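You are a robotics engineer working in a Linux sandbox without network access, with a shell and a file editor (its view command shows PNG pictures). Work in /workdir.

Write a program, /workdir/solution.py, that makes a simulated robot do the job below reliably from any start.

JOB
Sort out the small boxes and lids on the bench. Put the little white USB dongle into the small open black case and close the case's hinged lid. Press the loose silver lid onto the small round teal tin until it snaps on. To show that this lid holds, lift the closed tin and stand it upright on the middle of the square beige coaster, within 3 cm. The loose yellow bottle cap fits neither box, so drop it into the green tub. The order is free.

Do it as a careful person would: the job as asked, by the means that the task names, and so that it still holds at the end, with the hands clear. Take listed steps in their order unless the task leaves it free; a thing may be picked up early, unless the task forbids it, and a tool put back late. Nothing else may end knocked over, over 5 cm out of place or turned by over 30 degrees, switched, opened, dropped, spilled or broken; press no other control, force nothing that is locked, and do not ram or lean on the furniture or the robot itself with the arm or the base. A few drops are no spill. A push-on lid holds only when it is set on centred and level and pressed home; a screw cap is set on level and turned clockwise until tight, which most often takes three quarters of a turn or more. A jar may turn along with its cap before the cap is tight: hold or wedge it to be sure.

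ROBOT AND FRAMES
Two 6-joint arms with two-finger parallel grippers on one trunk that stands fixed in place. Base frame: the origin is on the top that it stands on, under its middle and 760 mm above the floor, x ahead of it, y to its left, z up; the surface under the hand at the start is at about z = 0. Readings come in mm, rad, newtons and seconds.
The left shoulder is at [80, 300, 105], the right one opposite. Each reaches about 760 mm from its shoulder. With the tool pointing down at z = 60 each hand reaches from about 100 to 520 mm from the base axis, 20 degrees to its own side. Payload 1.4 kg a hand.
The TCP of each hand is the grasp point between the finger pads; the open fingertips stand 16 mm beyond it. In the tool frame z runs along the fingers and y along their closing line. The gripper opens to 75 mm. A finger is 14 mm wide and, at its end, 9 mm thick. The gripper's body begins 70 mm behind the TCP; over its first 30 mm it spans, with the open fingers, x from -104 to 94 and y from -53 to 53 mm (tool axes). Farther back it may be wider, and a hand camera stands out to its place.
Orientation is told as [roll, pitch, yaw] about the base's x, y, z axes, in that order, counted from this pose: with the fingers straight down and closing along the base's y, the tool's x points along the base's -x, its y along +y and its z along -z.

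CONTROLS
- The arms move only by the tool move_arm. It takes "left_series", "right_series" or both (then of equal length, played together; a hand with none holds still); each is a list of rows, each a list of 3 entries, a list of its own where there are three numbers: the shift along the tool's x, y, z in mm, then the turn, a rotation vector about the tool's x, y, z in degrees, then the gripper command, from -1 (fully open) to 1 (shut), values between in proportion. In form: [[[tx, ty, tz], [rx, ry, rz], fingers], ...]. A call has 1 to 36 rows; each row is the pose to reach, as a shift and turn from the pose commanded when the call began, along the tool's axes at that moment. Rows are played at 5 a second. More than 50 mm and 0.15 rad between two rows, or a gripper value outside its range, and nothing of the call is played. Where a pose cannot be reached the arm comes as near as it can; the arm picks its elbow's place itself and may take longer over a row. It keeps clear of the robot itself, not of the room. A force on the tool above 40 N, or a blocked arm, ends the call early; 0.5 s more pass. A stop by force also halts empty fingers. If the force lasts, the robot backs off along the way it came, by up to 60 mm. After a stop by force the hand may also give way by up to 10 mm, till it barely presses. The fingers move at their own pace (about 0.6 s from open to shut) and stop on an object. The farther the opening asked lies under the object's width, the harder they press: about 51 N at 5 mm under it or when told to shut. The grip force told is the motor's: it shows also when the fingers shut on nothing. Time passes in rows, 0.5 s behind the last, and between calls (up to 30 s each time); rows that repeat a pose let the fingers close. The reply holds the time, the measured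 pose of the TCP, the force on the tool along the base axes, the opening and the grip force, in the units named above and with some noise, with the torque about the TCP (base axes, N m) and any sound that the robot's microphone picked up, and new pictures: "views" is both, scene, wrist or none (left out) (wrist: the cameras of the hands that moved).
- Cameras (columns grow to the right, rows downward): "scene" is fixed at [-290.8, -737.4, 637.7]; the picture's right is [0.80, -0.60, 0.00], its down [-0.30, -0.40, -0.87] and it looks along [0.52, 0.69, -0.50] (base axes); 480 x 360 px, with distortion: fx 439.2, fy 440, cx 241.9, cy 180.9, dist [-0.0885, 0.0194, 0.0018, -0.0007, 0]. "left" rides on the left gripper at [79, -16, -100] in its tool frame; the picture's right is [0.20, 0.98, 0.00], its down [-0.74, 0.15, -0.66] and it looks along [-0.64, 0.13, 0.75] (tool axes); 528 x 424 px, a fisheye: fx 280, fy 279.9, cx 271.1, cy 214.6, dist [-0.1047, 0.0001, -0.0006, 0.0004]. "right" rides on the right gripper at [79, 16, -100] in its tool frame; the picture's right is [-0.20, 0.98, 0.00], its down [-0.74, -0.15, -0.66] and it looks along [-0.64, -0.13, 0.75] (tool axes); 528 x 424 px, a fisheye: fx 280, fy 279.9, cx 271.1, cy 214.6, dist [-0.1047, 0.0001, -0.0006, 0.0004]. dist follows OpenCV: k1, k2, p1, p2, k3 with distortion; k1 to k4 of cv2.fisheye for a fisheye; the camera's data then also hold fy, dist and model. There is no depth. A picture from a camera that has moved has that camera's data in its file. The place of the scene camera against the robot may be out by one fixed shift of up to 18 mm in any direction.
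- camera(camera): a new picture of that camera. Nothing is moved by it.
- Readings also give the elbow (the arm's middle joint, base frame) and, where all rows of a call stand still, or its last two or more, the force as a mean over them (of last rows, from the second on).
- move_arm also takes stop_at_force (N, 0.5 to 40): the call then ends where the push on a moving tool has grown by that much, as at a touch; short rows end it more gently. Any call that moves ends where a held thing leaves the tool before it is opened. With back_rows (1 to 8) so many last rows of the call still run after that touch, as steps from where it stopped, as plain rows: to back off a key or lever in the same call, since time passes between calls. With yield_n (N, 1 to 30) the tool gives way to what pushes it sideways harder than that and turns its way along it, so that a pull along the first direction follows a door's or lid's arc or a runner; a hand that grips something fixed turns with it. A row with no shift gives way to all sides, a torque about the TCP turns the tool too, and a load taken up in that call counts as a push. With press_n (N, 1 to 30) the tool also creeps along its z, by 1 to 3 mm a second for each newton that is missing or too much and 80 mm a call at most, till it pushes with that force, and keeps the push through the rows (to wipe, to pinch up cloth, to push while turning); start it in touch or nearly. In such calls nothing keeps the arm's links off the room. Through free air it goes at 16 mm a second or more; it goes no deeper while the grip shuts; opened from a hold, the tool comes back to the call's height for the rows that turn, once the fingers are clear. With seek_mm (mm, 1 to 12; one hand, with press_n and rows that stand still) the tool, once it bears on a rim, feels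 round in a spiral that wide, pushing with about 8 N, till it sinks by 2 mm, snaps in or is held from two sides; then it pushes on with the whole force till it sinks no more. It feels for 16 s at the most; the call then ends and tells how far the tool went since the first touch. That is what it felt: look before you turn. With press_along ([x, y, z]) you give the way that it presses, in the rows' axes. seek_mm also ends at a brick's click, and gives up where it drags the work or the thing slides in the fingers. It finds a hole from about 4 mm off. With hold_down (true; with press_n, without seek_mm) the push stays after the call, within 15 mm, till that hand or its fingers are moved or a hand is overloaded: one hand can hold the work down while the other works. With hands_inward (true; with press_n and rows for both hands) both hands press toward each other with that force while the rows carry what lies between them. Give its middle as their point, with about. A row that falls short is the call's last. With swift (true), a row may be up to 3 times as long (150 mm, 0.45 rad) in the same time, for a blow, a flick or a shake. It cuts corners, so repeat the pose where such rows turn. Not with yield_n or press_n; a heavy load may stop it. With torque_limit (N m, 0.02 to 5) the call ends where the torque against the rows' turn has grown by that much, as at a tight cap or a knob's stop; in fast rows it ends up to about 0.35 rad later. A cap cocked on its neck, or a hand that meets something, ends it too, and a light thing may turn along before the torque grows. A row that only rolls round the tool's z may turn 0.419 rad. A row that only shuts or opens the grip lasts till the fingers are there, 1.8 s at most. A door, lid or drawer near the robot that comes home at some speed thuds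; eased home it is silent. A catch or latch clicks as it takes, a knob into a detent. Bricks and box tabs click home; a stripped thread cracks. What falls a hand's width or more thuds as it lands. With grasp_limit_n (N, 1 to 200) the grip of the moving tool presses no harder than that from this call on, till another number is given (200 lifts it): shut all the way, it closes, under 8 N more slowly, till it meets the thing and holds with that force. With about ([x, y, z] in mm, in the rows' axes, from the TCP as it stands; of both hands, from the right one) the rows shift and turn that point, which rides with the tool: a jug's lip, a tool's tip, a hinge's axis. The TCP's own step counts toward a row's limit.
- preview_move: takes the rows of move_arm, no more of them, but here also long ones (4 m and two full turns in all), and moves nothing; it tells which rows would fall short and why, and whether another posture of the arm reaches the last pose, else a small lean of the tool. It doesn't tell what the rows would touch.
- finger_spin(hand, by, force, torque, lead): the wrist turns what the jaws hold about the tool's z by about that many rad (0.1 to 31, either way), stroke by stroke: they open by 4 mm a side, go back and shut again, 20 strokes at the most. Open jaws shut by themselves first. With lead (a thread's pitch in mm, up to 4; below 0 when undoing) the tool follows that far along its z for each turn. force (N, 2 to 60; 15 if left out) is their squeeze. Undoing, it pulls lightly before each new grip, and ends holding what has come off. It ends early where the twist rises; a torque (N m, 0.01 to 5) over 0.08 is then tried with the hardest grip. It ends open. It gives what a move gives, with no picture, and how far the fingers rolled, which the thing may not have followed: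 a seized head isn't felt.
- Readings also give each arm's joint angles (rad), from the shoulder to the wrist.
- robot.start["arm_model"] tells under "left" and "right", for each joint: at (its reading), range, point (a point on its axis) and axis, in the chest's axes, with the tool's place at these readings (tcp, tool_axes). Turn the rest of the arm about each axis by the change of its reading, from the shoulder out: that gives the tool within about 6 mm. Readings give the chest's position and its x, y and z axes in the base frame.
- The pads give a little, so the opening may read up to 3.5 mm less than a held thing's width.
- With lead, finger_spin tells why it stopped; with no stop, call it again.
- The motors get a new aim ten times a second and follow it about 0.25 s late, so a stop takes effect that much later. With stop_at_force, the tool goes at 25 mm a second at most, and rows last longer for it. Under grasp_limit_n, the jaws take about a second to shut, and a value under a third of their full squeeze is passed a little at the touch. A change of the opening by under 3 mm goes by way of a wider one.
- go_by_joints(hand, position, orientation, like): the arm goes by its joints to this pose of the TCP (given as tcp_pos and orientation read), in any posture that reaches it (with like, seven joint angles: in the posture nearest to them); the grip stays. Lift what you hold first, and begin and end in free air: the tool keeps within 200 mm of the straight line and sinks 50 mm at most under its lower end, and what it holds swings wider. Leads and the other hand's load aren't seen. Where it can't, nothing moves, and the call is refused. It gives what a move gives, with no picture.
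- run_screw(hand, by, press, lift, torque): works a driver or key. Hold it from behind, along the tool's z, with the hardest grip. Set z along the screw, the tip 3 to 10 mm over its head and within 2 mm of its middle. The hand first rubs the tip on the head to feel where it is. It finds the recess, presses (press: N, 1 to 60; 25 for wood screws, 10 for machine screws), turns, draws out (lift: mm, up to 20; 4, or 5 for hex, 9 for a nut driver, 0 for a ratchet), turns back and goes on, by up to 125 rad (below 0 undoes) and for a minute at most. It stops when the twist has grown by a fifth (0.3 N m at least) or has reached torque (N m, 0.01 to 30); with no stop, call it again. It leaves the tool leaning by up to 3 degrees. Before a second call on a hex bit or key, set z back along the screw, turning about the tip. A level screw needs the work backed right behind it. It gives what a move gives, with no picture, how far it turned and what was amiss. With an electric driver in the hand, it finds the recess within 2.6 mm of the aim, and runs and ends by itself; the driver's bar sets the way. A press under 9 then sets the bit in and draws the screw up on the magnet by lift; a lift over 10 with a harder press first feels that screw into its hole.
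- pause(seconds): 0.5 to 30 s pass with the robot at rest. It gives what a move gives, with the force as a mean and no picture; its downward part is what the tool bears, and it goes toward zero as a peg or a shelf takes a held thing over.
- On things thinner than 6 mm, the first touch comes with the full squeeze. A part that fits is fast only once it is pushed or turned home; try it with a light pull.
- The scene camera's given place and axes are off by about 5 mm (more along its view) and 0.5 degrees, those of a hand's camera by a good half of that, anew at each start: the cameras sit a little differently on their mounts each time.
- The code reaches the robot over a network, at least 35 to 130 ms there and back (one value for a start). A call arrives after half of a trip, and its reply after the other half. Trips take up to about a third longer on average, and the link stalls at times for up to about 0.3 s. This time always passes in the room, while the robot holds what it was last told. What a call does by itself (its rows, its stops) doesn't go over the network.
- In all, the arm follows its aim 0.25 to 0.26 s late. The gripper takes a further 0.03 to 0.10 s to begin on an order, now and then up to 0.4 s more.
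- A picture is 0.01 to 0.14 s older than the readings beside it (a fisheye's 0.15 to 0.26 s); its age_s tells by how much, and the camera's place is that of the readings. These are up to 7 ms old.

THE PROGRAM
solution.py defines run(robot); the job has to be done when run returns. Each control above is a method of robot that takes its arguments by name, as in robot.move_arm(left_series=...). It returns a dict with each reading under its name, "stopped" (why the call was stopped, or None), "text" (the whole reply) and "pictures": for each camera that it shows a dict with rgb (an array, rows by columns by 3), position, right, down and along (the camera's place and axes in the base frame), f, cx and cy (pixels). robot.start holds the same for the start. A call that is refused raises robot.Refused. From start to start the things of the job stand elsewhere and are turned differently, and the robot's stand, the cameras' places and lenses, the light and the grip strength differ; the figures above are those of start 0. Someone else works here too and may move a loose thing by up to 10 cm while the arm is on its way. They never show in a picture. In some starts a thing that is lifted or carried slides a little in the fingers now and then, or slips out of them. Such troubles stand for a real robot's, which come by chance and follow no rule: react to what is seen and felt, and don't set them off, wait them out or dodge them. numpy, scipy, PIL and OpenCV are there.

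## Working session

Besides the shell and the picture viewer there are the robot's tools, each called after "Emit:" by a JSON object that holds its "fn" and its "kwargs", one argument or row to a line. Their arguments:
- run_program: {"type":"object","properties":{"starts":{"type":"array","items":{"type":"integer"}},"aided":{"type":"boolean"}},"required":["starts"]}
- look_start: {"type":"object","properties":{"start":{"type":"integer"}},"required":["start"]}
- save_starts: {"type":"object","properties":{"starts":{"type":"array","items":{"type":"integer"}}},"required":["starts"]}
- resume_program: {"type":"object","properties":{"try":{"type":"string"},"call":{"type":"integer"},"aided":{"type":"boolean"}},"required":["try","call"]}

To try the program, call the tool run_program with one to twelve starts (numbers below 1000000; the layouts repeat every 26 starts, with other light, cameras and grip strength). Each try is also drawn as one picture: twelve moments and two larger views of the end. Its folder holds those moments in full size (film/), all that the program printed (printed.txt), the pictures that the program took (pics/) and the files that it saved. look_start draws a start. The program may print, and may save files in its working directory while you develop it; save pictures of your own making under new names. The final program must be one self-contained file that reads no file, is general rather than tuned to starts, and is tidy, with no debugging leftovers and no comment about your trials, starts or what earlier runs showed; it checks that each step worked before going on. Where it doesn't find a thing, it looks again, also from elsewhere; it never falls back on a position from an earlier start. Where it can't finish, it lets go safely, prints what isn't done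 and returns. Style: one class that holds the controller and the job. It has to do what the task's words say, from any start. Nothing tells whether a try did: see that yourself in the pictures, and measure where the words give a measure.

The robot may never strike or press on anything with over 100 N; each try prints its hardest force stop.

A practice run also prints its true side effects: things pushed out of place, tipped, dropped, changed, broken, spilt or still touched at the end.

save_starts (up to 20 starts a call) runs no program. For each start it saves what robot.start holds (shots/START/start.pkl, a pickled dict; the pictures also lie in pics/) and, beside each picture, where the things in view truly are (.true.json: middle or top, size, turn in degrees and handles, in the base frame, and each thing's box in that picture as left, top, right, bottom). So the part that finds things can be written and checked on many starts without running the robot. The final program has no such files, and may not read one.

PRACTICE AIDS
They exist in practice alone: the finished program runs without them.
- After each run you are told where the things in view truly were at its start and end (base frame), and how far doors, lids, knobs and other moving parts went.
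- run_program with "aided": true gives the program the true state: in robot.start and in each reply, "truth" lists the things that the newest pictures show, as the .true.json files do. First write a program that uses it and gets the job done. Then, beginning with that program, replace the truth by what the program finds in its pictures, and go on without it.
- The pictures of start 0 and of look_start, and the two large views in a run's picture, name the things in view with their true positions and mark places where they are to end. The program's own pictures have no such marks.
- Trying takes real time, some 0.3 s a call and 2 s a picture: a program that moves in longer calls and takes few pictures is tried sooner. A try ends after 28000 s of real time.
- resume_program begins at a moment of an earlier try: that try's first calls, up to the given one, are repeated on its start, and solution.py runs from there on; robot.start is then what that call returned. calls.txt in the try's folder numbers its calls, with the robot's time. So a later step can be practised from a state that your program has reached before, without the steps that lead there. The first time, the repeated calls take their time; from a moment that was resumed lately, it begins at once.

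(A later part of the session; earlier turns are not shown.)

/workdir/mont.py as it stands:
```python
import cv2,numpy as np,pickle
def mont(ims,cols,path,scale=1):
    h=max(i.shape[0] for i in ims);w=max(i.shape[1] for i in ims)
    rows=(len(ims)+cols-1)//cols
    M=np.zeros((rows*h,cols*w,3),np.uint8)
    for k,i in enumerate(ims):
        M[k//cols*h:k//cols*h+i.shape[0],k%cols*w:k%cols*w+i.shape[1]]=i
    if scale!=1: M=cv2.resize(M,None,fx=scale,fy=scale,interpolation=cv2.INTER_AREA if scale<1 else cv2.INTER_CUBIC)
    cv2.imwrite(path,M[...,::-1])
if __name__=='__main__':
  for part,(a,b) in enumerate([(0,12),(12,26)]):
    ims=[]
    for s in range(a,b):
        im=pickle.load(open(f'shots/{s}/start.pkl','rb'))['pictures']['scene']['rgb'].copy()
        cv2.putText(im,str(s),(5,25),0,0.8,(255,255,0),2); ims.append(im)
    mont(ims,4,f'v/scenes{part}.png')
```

View /workdir/v/scenes0.png

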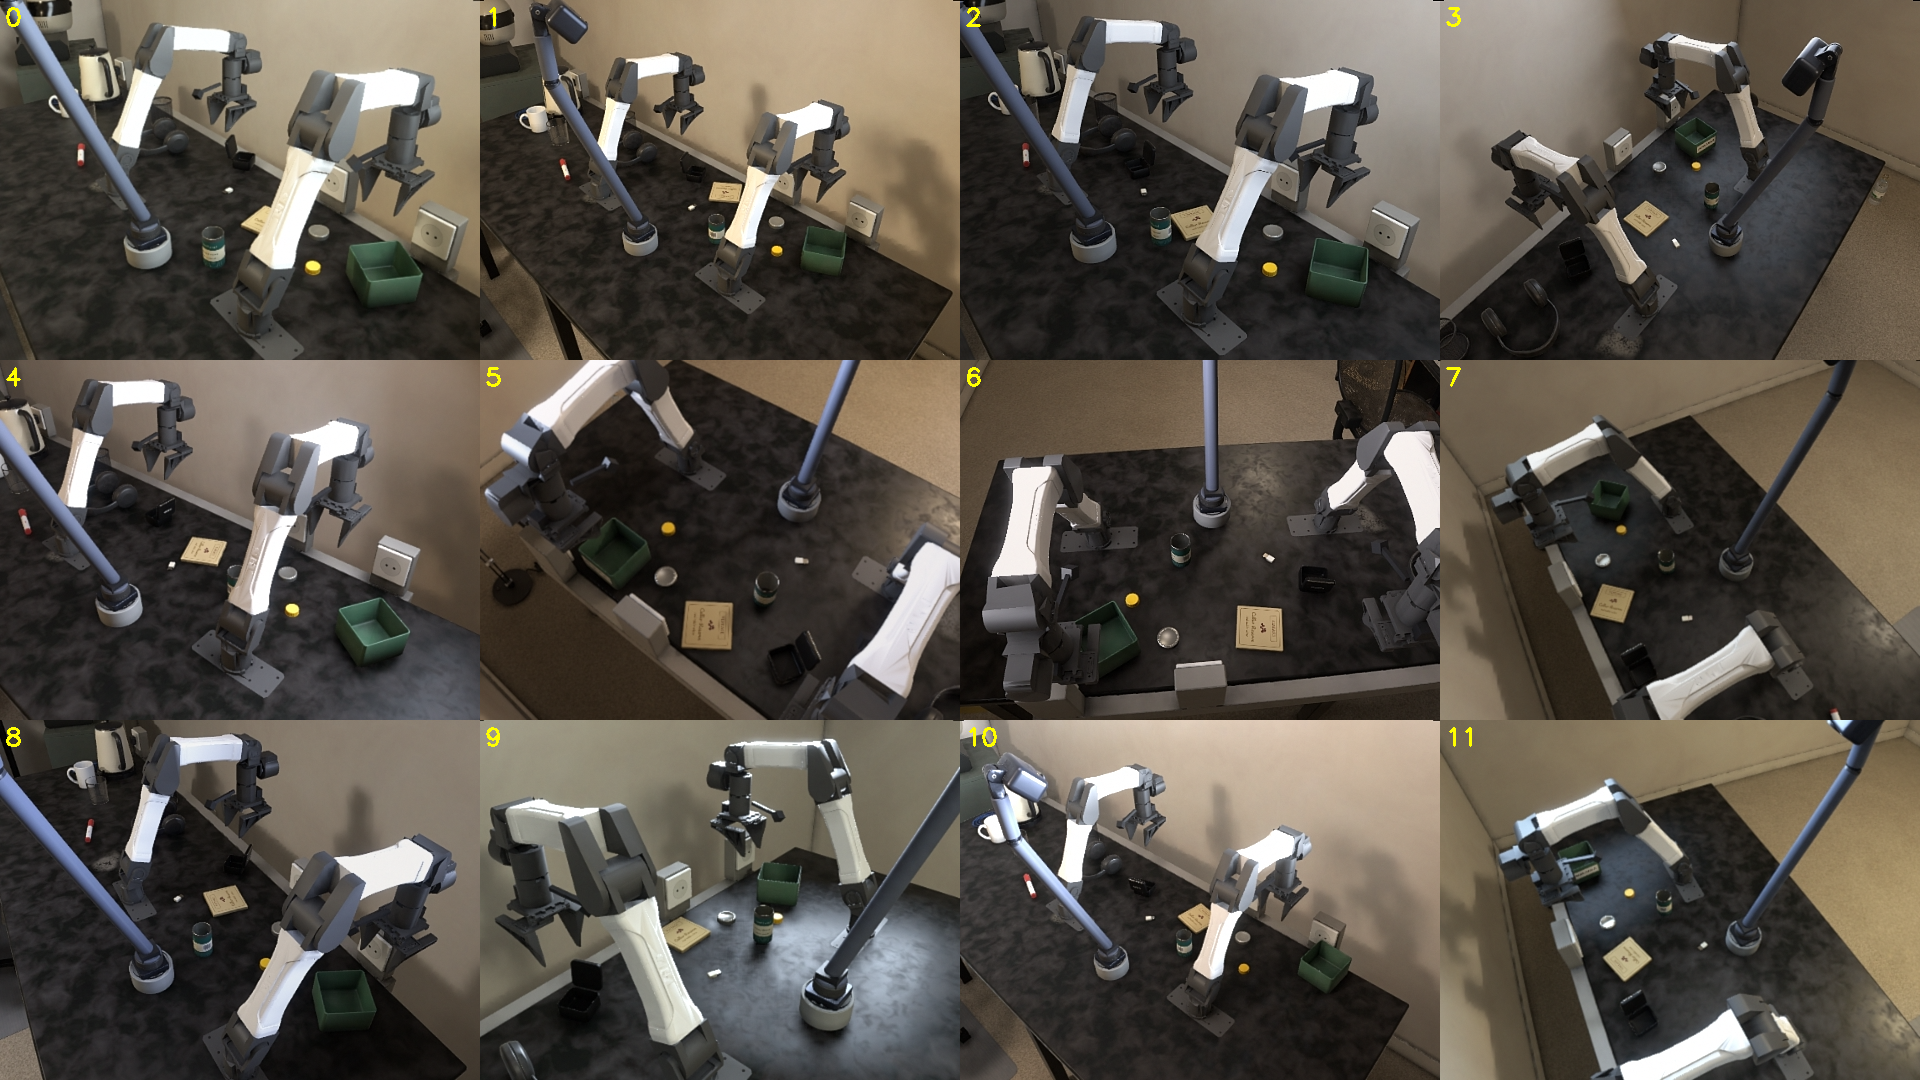

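View /workdir/v/scenes1.png

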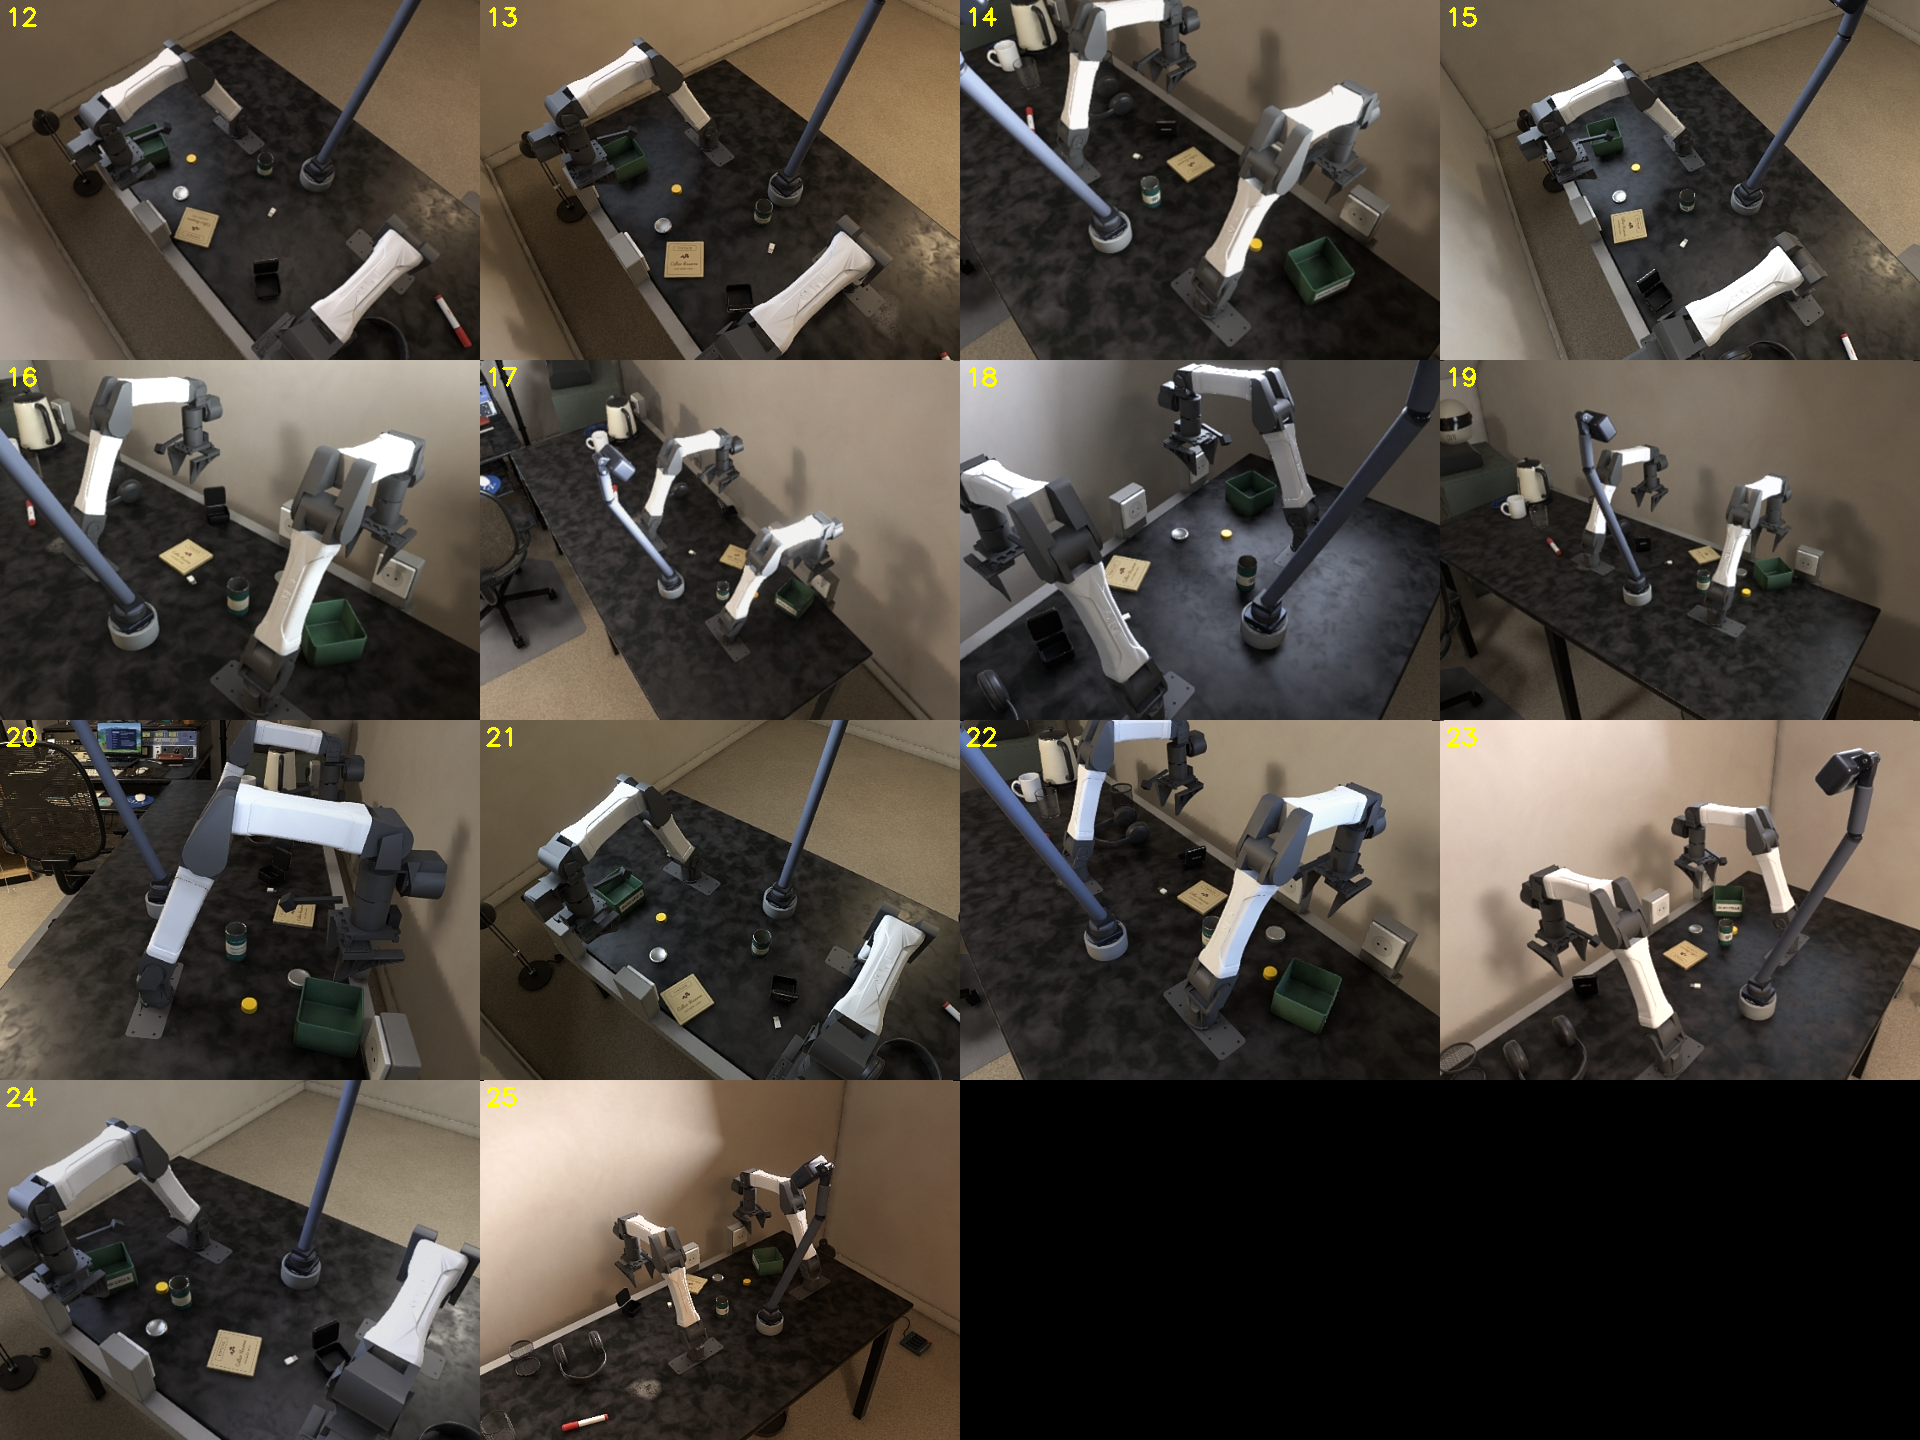

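```bash
cd /workdir; cat > kin.py <<'E'
import numpy as np, pickle
from scipy.spatial.transform import Rotation as Rot
R0=np.diag([-1.,1,-1])
def rpy(o): return Rot.from_euler('xyz',o).as_matrix()@R0
def rv(v): return Rot.from_rotvec(v).as_matrix()
class Model:
    def __init__(s,m,chest):
        k=[0,1,3,4,5,6]
        s.at=np.array(m['at'])[k]; s.rng=np.array(m['range'])[k]
        s.pt=np.array(m['point'])[k]+chest; s.ax=np.array(m['axis'])[k]; s.ax/=np.linalg.norm(s.ax,axis=1)[:,None]
        s.tcp=np.array(m['tcp'])+chest
        u,_,vt=np.linalg.svd(np.array(m['tool_axes']).T); s.R=u@vt
    def fk(s,q,full=False):
        R=np.eye(3);t=np.zeros(3);P=[];A=[]
        for i in range(6):
            P.append(R@s.pt[i]+t);A.append(R@s.ax[i])
            Ri=rv(s.ax[i]*(q[i]-s.at[i]))
            t=t+R@(s.pt[i]-Ri@s.pt[i]);R=R@Ri
        if full: return R@s.tcp+t,R@s.R,np.array(P),np.array(A)
        return R@s.tcp+t,R@s.R
    def ik(s,p,R,q=None):
        q=s.at.copy() if q is None else np.array(q,float)
        for it in range(60):
            p0,Rc,P,A=s.fk(q,True)
            e=np.r_[p-p0,200*Rot.from_matrix(R@Rc.T).as_rotvec()]
            if np.linalg.norm(e)<0.01: break
            J=np.vstack([np.cross(A,p0-P).T,200*A.T])
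            dq=np.linalg.solve(J.T@J+25*np.eye(6),J.T@e)
            q=q+dq*min(1,0.4/np.abs(dq).max())
        return q,np.linalg.norm(e),np.minimum(q-s.rng[:,0],s.rng[:,1]-q).min()
if __name__=='__main__':
    d=pickle.load(open('shots/0/start.pkl','rb'))
    m=Model(d['arm_model']['right'],np.array([0,0,105.]))
    np.set_printoptions(precision=2,suppress=True,linewidth=200)
    for yaw in [0,90,-90]:
      print('yaw rel',yaw)
      for z in [10,60,100,140,180,220,260]:
        row=[]
        for r in [100,150,200,250,300,350,400,450,500,550]:
            q,e,mg=m.ik(np.array([60+r,-300,z]),rpy([0,0,np.radians(yaw)]))
            row.append('%5.2f'%mg if e<1 else '  -- ')
        print(z,row)
E
python3 kin.py; python3 - <<'E'
import pickle,sys
sys.path.insert(0,'/workdir')
from mont import *
ims=[]
for s in [1,3,5,8,9,16,18,20,23]:
    d=pickle.load(open(f'/workdir/shots/{s}/start.pkl','rb'))
    for c in ['left']:
        im=d['pictures'][c]['rgb'].copy();cv2.putText(im,str(s),(5,25),0,0.8,(255,255,0),2); ims.append(im)
for s in [1,5,9]:
    d=pickle.load(open(f'/workdir/shots/{s}/start.pkl','rb'))
    im=d['pictures']['right']['rgb'].copy();cv2.putText(im,str(s),(5,25),0,0.8,(255,255,0),2); ims.append(im)
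mont(ims,3,'/workdir/v/a.png')
E
```

```text
yaw rel 0
10 [' 0.43', ' 0.58', ' 0.70', ' 0.67', ' 0.62', ' 0.53', ' 0.41', ' 0.20', '  -- ', '  -- ']
60 [' 0.35', ' 0.44', ' 0.48', ' 0.47', ' 0.43', ' 0.35', ' 0.23', '-0.06', '  -- ', '  -- ']
100 [' 0.19', ' 0.27', ' 0.31', ' 0.32', ' 0.28', ' 0.20', ' 0.06', '  -- ', '  -- ', '  -- ']
140 [' 0.04', ' 0.11', ' 0.15', ' 0.16', ' 0.12', ' 0.03', '-0.16', '  -- ', '  -- ', '  -- ']
180 ['-0.11', '-0.04', '-0.00', '-0.01', '-0.05', '-0.16', '  -- ', '  -- ', '  -- ', '  -- ']
220 ['-0.25', '-0.19', '-0.17', '-0.18', '-0.24', '-0.51', '  -- ', '  -- ', '  -- ', '  -- ']
260 ['-0.40', '-0.36', '-0.34', '-0.38', '-0.53', '  -- ', '  -- ', '  -- ', '  -- ', '  -- ']
yaw rel 90
10 [' 0.34', ' 0.46', ' 0.62', ' 0.66', ' 0.63', ' 0.61', ' 0.52', ' 0.38', ' 0.14', '  -- ']
60 [' 0.26', ' 0.38', ' 0.45', ' 0.48', ' 0.47', ' 0.42', ' 0.34', ' 0.20', '  -- ', '  -- ']
100 [' 0.10', ' 0.21', ' 0.29', ' 0.32', ' 0.31', ' 0.27', ' 0.18', ' 0.02', '  -- ', '  -- ']
140 ['-0.04', ' 0.06', ' 0.13', ' 0.16', ' 0.15', ' 0.11', ' 0.01', '-0.23', '  -- ', '  -- ']
180 ['-0.18', '-0.09', '-0.03', '-0.00', '-0.01', '-0.06', '-0.19', '  -- ', '  -- ', '  -- ']
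220 ['-0.31', '-0.24', '-0.18', '-0.16', '-0.19', '-0.26', '  -- ', '  -- ', '  -- ', '  -- ']
260 ['-0.46', '-0.39', '-0.35', '-0.34', '-0.39', '-0.67', '  -- ', '  -- ', '  -- ', '  -- ']
yaw rel -90
10 [' 0.34', ' 0.46', ' 0.62', ' 0.66', ' 0.63', ' 0.61', ' 0.52', ' 0.38', ' 0.14', '  -- ']
60 [' 0.26', ' 0.38', ' 0.45', ' 0.48', ' 0.47', ' 0.42', ' 0.34', ' 0.20', '  -- ', '  -- ']
100 [' 0.10', ' 0.21', ' 0.29', ' 0.32', ' 0.31', ' 0.27', ' 0.18', ' 0.02', '  -- ', '  -- ']
140 ['-0.04', ' 0.06', ' 0.13', ' 0.16', ' 0.15', ' 0.11', ' 0.01', '-0.24', '  -- ', '  -- ']
180 ['-0.18', '-0.09', '-0.03', '-0.00', '-0.01', '-0.06', '-0.19', '  -- ', '  -- ', '  -- ']
220 ['-0.31', '-0.24', '-0.18', '-0.16', '-0.19', '-0.27', '  -- ', '  -- ', '  -- ', '  -- ']
260 ['-0.46', '-0.39', '-0.35', '-0.35', '-0.39', '-0.66', '  -- ', '  -- ', '  -- ', '  -- ']
```

View /workdir/v/a.png

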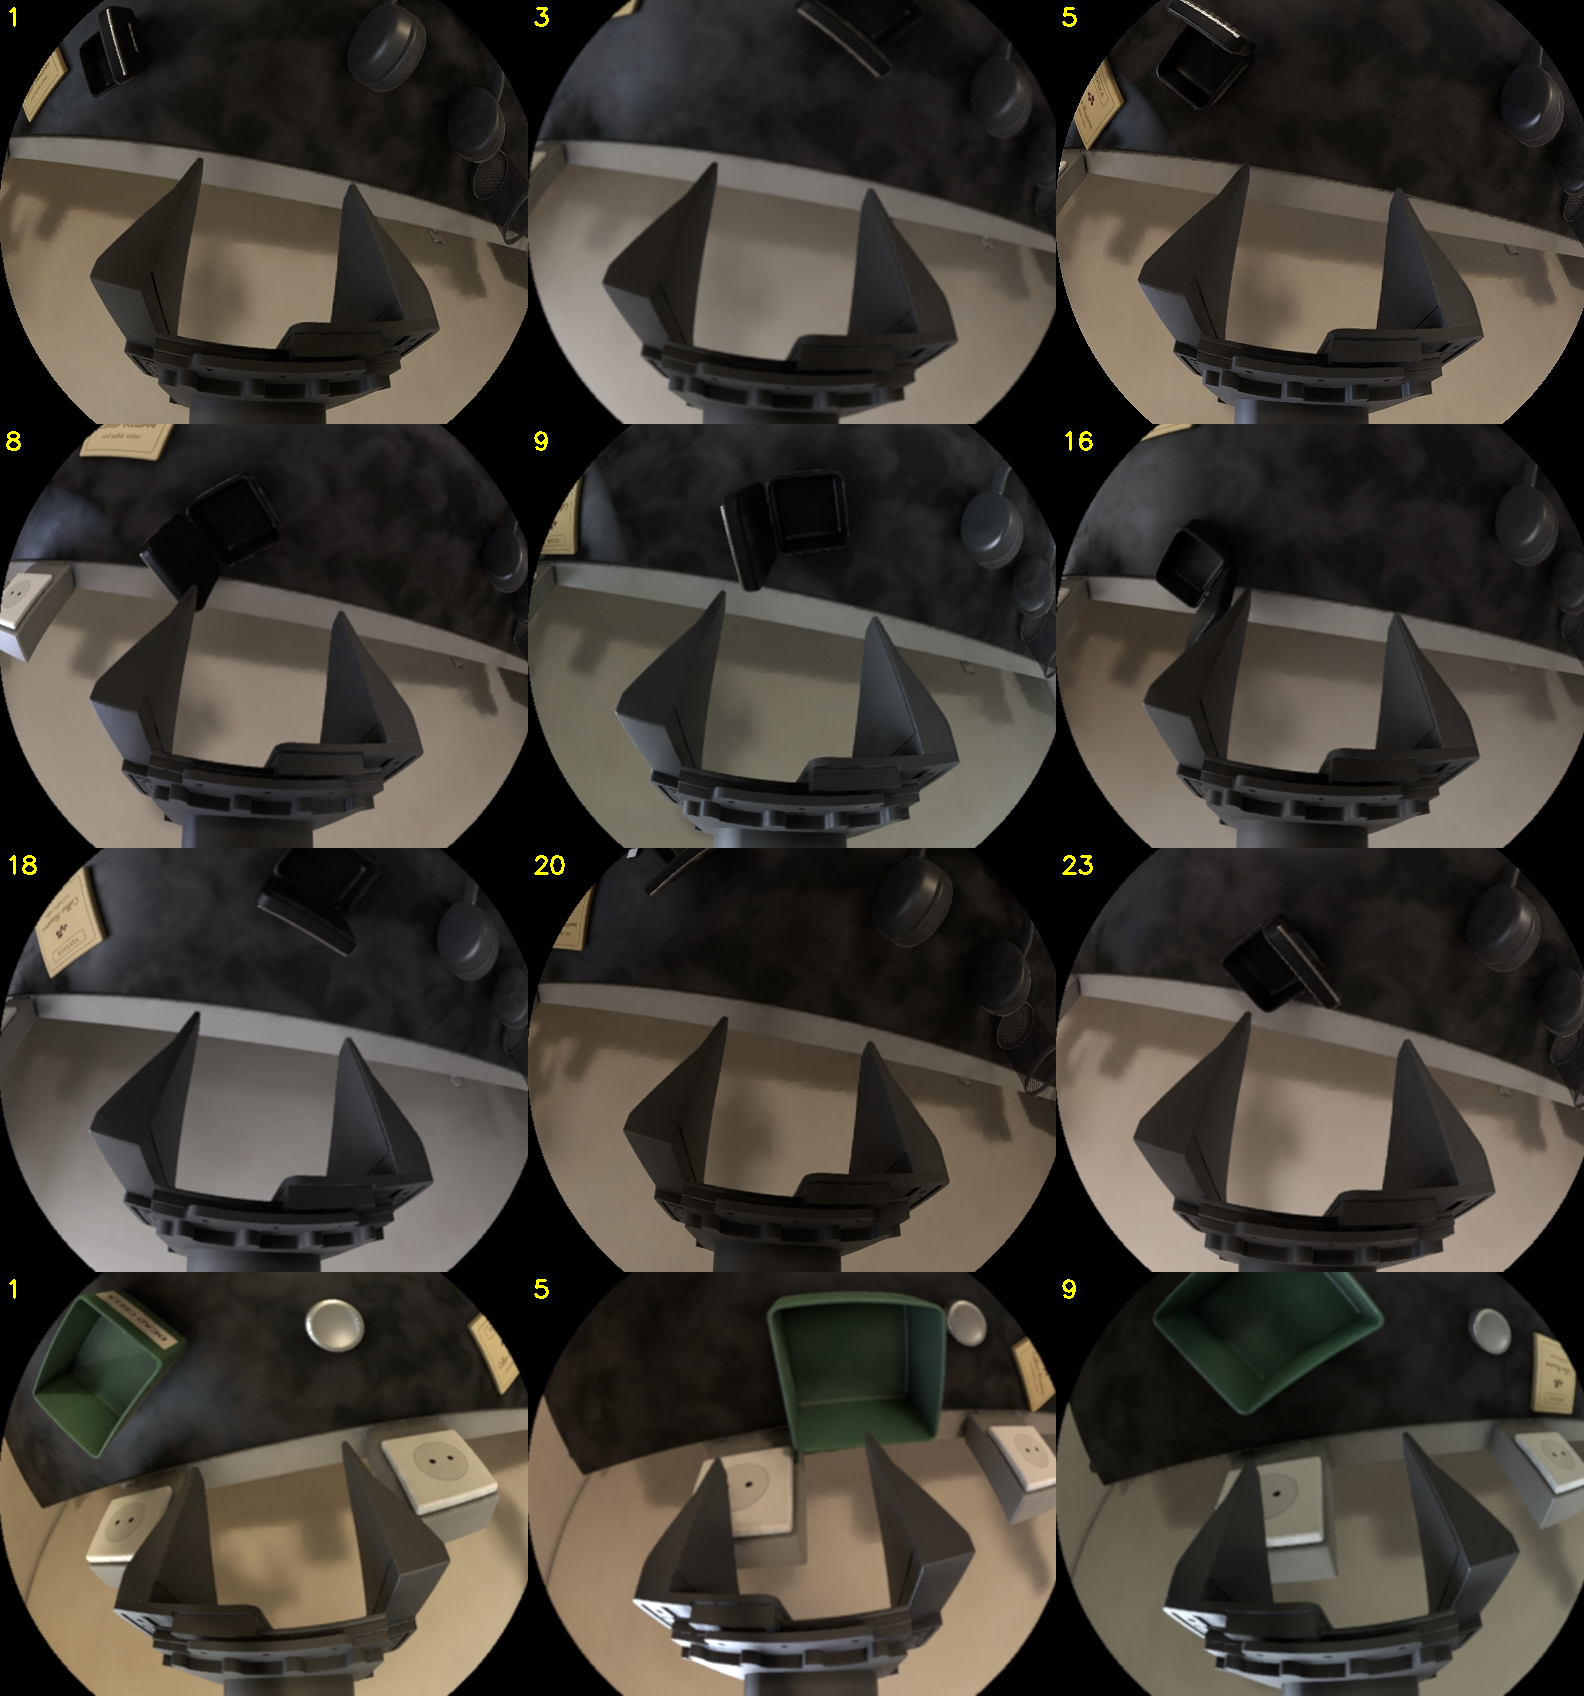

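```bash
cd /workdir; cat > explib.py <<'E'
import numpy as np, pickle, time
from scipy.spatial.transform import Rotation as Rot
R0=np.diag([-1.,1,-1])
def rpy(o): return Rot.from_euler('xyz',o).as_matrix()@R0
def torpy(R): return Rot.from_matrix(R@R0).as_euler('xyz')
def rv(v): return Rot.from_rotvec(v).as_matrix()
def lg(R): return Rot.from_matrix(R).as_rotvec()
np.set_printoptions(precision=2,suppress=True,linewidth=200)
class Model:
    def __init__(s,m,chest):
        k=[0,1,3,4,5,6]
        s.at=np.array(m['at'])[k]; s.rng=np.array(m['range'])[k]
        s.pt=np.array(m['point'])[k]+chest; s.ax=np.array(m['axis'])[k]; s.ax/=np.linalg.norm(s.ax,axis=1)[:,None]
        s.tcp=np.array(m['tcp'])+chest
        u,_,vt=np.linalg.svd(np.array(m['tool_axes']).T); s.R=u@vt
    def fk(s,q,full=False):
        R=np.eye(3);t=np.zeros(3);P=[];A=[]
        for i in range(6):
            P.append(R@s.pt[i]+t);A.append(R@s.ax[i])
            Ri=rv(s.ax[i]*(q[i]-s.at[i]))
            t=t+R@(s.pt[i]-Ri@s.pt[i]);R=R@Ri
        if full: return R@s.tcp+t,R@s.R,np.array(P),np.array(A)
        return R@s.tcp+t,R@s.R
    def ik(s,p,R,q=None):
        q=s.at.copy() if q is None else np.array(q,float)
        for it in range(60):
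            p0,Rc,P,A=s.fk(q,True)
            e=np.r_[p-p0,200*Rot.from_matrix(R@Rc.T).as_rotvec()]
            if np.linalg.norm(e)<0.01: break
            J=np.vstack([np.cross(A,p0-P).T,200*A.T])
            dq=np.linalg.solve(J.T@J+25*np.eye(6),J.T@e)
            q=q+dq*min(1,0.4/np.abs(dq).max())
        return q,np.linalg.norm(e),np.minimum(q-s.rng[:,0],s.rng[:,1]-q).min()
class X:
    def __init__(s,robot):
        s.r=robot; s.last=robot.start; s.log=[('start',robot.start)]
        s.m={h:Model(robot.start['arm_model'][h],np.array([0,0,105.])) for h in('left','right')}
        s.cmd={h:s.pose(h) for h in s.m}; s.g={h:-1 for h in s.m}
    def pose(s,h): return np.array(s.last[h+'_tcp_pos']),rpy(s.last[h+'_orientation'])
    def q(s,h): return np.array(s.last[h+'_joint angles'])[[0,1,3,4,5,6]]
    def note(s,tag,h,res):
        if h+'_tcp_pos' in res: s.last=res
        res=dict(res); res['cmd']=dict(s.cmd); s.log.append((tag,res))
        p,R=s.pose(h)
        print(tag,h,'t',res.get('t'),'p',p,'err',p-s.cmd[h][0],np.degrees(lg(R@s.cmd[h][1].T)),'F',s.last[h+'_wrist_force'],'gap',s.last[h+'_finger_gap'],s.last[h+'_grasp_force'],res.get('stopped'))
    def joints(s,h,p,R,tag='j'):
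        res=s.r.go_by_joints(hand=h,position=[float(v) for v in p],orientation=[float(v) for v in torpy(R)])
        s.cmd[h]=(np.array(p,float),R); s.note(tag,h,res); return res
    def move(s,h,p,R=None,g=None,step=40,hold=0,tag='m',**kw):
        p0,Ra=s.cmd[h]; p=np.array(p,float); R=Ra if R is None else R
        if g is not None: s.g[h]=g
        d=Ra.T@(p-p0); w=lg(Ra.T@R)
        n=int(max(1,np.ceil(np.linalg.norm(d)/step),np.ceil(np.linalg.norm(w)/0.13)))
        rows=[[(d*(i+1)/n).tolist(),np.degrees(w*(i+1)/n).tolist(),s.g[h]] for i in range(n)]
        rows+=[rows[-1]]*hold
        res=s.r.move_arm(**{h+'_series':rows},**kw)
        s.cmd[h]=(p,R); s.note(tag,h,res); return res
    def snap(s,h,tag='pic'):
        res=s.r.camera(camera=h); s.note(tag,h,res); return res
    def save(s): pickle.dump(s.log,open('log.pkl','wb'))
    def radial(s,h,r,bear,z,yaw=0,pitch=0,roll=0):
        b=np.radians(bear); y0=300 if h=='left' else -300
        p=np.array([60+r*np.cos(b),y0+r*np.sin(b),z])
        R=rv([0,0,b])@rv([np.radians(roll),0,0])@rv([0,np.radians(pitch),0])@rv([0,0,np.radians(yaw)])@R0
        return p,R
E
cat > e1.py <<'E'
def run(robot):
    x=X(robot)
    try:
        h='right'
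        x.move(h,x.cmd[h][0],tag='null')
        p,R=x.radial(h,300,20,140)
        r=x.joints(h,p,R); print(r['text'])
        x.move(h,p,tag='null',hold=2)
        r=x.snap(h); print(r.keys(), r['text'])
        for ax in range(3):
            d=np.eye(3)[ax]
            for k in [2,4,6,8,10,8,6,4,2,0,-2,-4,0]:
                x.move(h,p+d*k*(1 if ax<2 else -1),tag='step%d %d'%(ax,k))
        for h,sg in(('right',1),('left',-1)):
            for (r_,b,z,yaw,pitch,roll) in [(200,0,150,0,0,0),(200,25,150,0,0,0),(200,50,150,0,0,0),(260,60,150,0,0,0),(300,40,150,0,0,0),(300,40,150,45,0,0),(300,40,150,-45,0,0),(300,30,170,80,0,-25),(300,30,170,-80,0,25),(350,30,130,0,0,0),(250,-10,150,0,0,0),(340,0,135,0,0,0)]:
                p,R=x.radial(h,r_,b*sg,z,yaw*sg,pitch,roll*sg)
                print(x.m[h].ik(p,R))
                x.move(h,p,R,hold=2,tag='view',views='wrist')
    finally:
        x.save()
E
cat explib.py e1.py > solution.py
```

```text
(no output)
```

Emit:
{"fn": "run_program", "kwargs": {
  "starts": [0],
  "aided": true
}}

```text
start 0: the program ran to its end; ended at 86 s after 67 calls; force stops 0; side effects: none; picture: runs/004_start0/film.png
truly, at the start (base frame, mm): usb dongle middle [292.0, 107.0, 4.0], turned -172.0 degrees; charging case middle [422.0, 204.0, 15.0], turned 34.0 degrees; charging case lid middle [400.0, 237.0, 58.0], turned to 100.0 degrees (shut 0.0, open 100.0); string cleaner tin middle [101.0, -110.0, 39.0], turned -66.0 degrees; stone coaster middle [285.0, -80.0, 6.0], turned -74.0 degrees; lid middle [250.0, -260.0, 7.0], turned 0.0 degrees; dead cell tub middle [321.0, -380.0, 35.0], turned 151.0 degrees; tin lid middle [350.0, -180.0, 6.0], turned 0.0 degrees; headphones middle [270.0, 480.0,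 37.0], turned 80.0 degrees; pen pot middle [380.0, 640.0, 49.0], turned 0.0 degrees
truly, at the end (base frame, mm): usb dongle middle [292.0, 107.0, 4.0], turned -172.0 degrees; charging case middle [422.0, 204.0, 15.0], turned 34.0 degrees; charging case lid middle [400.0, 237.0, 58.0], turned to 100.0 degrees (shut 0.0, open 100.0); string cleaner tin middle [101.0, -110.0, 39.0], turned -66.0 degrees; stone coaster middle [285.0, -80.0, 6.0], turned -74.0 degrees; lid middle [250.0, -260.0, 7.0], turned 0.0 degrees; dead cell tub middle [321.0, -380.0, 35.0], turned 151.0 degrees; tin lid middle [350.0, -180.0, 6.0], turned 0.0 degrees; headphones middle [270.0, 480.0, 37.0], turned 80.0 degrees; pen pot middle [380.0, 640.0, 49.0], turned 0.0 degrees; marker pen middle [50.0, 580.0, 9.0], turned 70.0 degrees
truly, parts that move: charging case lid turns from 0 (shut) to 100 (open) degrees: 100 at the start, 100 to 100 on the way, 100 at the end
242.4 215.3 150.2] err [ 1.14 -0.18  0.2 ] [-0.15 -0.06  0.19] F [-2.6, 0.9, -2.0] gap 75.0 0.1 None
(array([ 0.87, -0.1 ,  1.82,  1.42,  1.57,  0.  ]), np.float64(0.0005517363047156921), np.float64(0.11514568818031923))
view left t 65.5 p [186.6 145.3 151. ] err [-1.96 -1.49  1.  ] [-0.25 -0.06  0.21] F [0.4, -0.3, -0.3] gap 75.0 0.0 None
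(array([1.05, 0.12, 1.59, 1.42, 1.57, 0.  ]), np.float64(0.0038561486308083958), np.float64(0.11256835326475079))
view left t 66.9 p [188.3  74.9 149. ] err [-1.7   0.07 -1.  ] [-0.35 -0.2   0.01] F [-1.8, 1.3, -1.4] gap 75.0 0.0 None
(array([0.7 , 0.28, 1.4 , 1.46, 1.57, 0.  ]), np.float64(0.002791867599943945), np.float64(0.078784927040219))
view left t 68.5 p [289.2 106.9 148.7] err [-0.61 -0.26 -1.3 ] [-0.17 -0.38 -0.39] F [-3.0, 2.0, -1.8] gap 75.0 0.0 None
(array([ 0.79,  0.24,  1.46,  1.44,  1.57, -0.69]), np.float64(0.009424055201473436), np.float64(0.09138929249412775))
view left t 70.9 p [289.6 106.4 149.3] err [-0.21 -0.76 -0.7 ] [0.11 0.01 0.32] F [0.7, -1.3, -0.5] gap 75.0 0.1 None
(array([0.6 , 0.24, 1.46, 1.44, 1.57, 0.69]), np.float64(0.0012052991268801925), np.float64(0.09130654556383888))
view left t 74.5 p [289.4 107.6 148.9] err [-0.41  0.44 -1.1 ] [ 0.27  0.19 -0.53] F [1.4, -0.7, 0.2] gap 75.0 0.0 None
(array([ 0.87,  0.25,  1.5 ,  1.54,  1.98, -1.02]), np.float64(4.158586971720633e-05), np.float64(-0.009090580404813808))
view left t 75.7 p [297.1 111.1 151.3] err [-22.71 -38.9  -18.7 ] [-23.56 -11.32  95.67] F [-2.8, 1.8, -1.8] gap 75.0 0.0 None
(array([0.18, 0.25, 1.5 , 1.55, 1.16, 1.02]), np.float64(3.755419050432574e-05), np.float64(-0.009305320784446458))
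view left t 79.6 p [292.9 115.3 150.9] err [-26.91 -34.7  -19.1 ] [-10.15 -16.96  43.94] F [2.0, -0.7, 1.2] gap 75.0 0.0 None
(array([0.52, 0.49, 1.2 , 1.46, 1.57, 0.  ]), np.float64(0.0006199197947625157), np.float64(0.0774828665157119))
view left t 83.0 p [352.1 125.7 129.6] err [-11.01   0.7   -0.4 ] [-10.62 -16.77  44.77] F [-1.5, 1.2, -0.5] gap 75.0 0.0 None
(array([-0.17,  0.09,  1.64,  1.42,  1.57,  0.  ]), np.float64(0.003494819997564528), np.float64(0.11683175717318317))
view left t 84.8 p [187.2 227.7  84.1] err [-119.   -115.71  -65.9 ] [ -9.14 -17.71  39.47] F [0.0, -1.2, 1.2] gap 75.0 0.1 None
(array([0.  , 0.45, 1.24, 1.46, 1.57, 0.  ]), np.float64(0.006123233275495186), np.float64(0.07769903918098664))
view left t 86.4 p [285.4 254.9 100.5] err [-114.6  -45.1  -34.5] [ -9.2  -17.52  39.78] F [-2.3, -0.1, -0.9] gap 75.0 0.0 None
```

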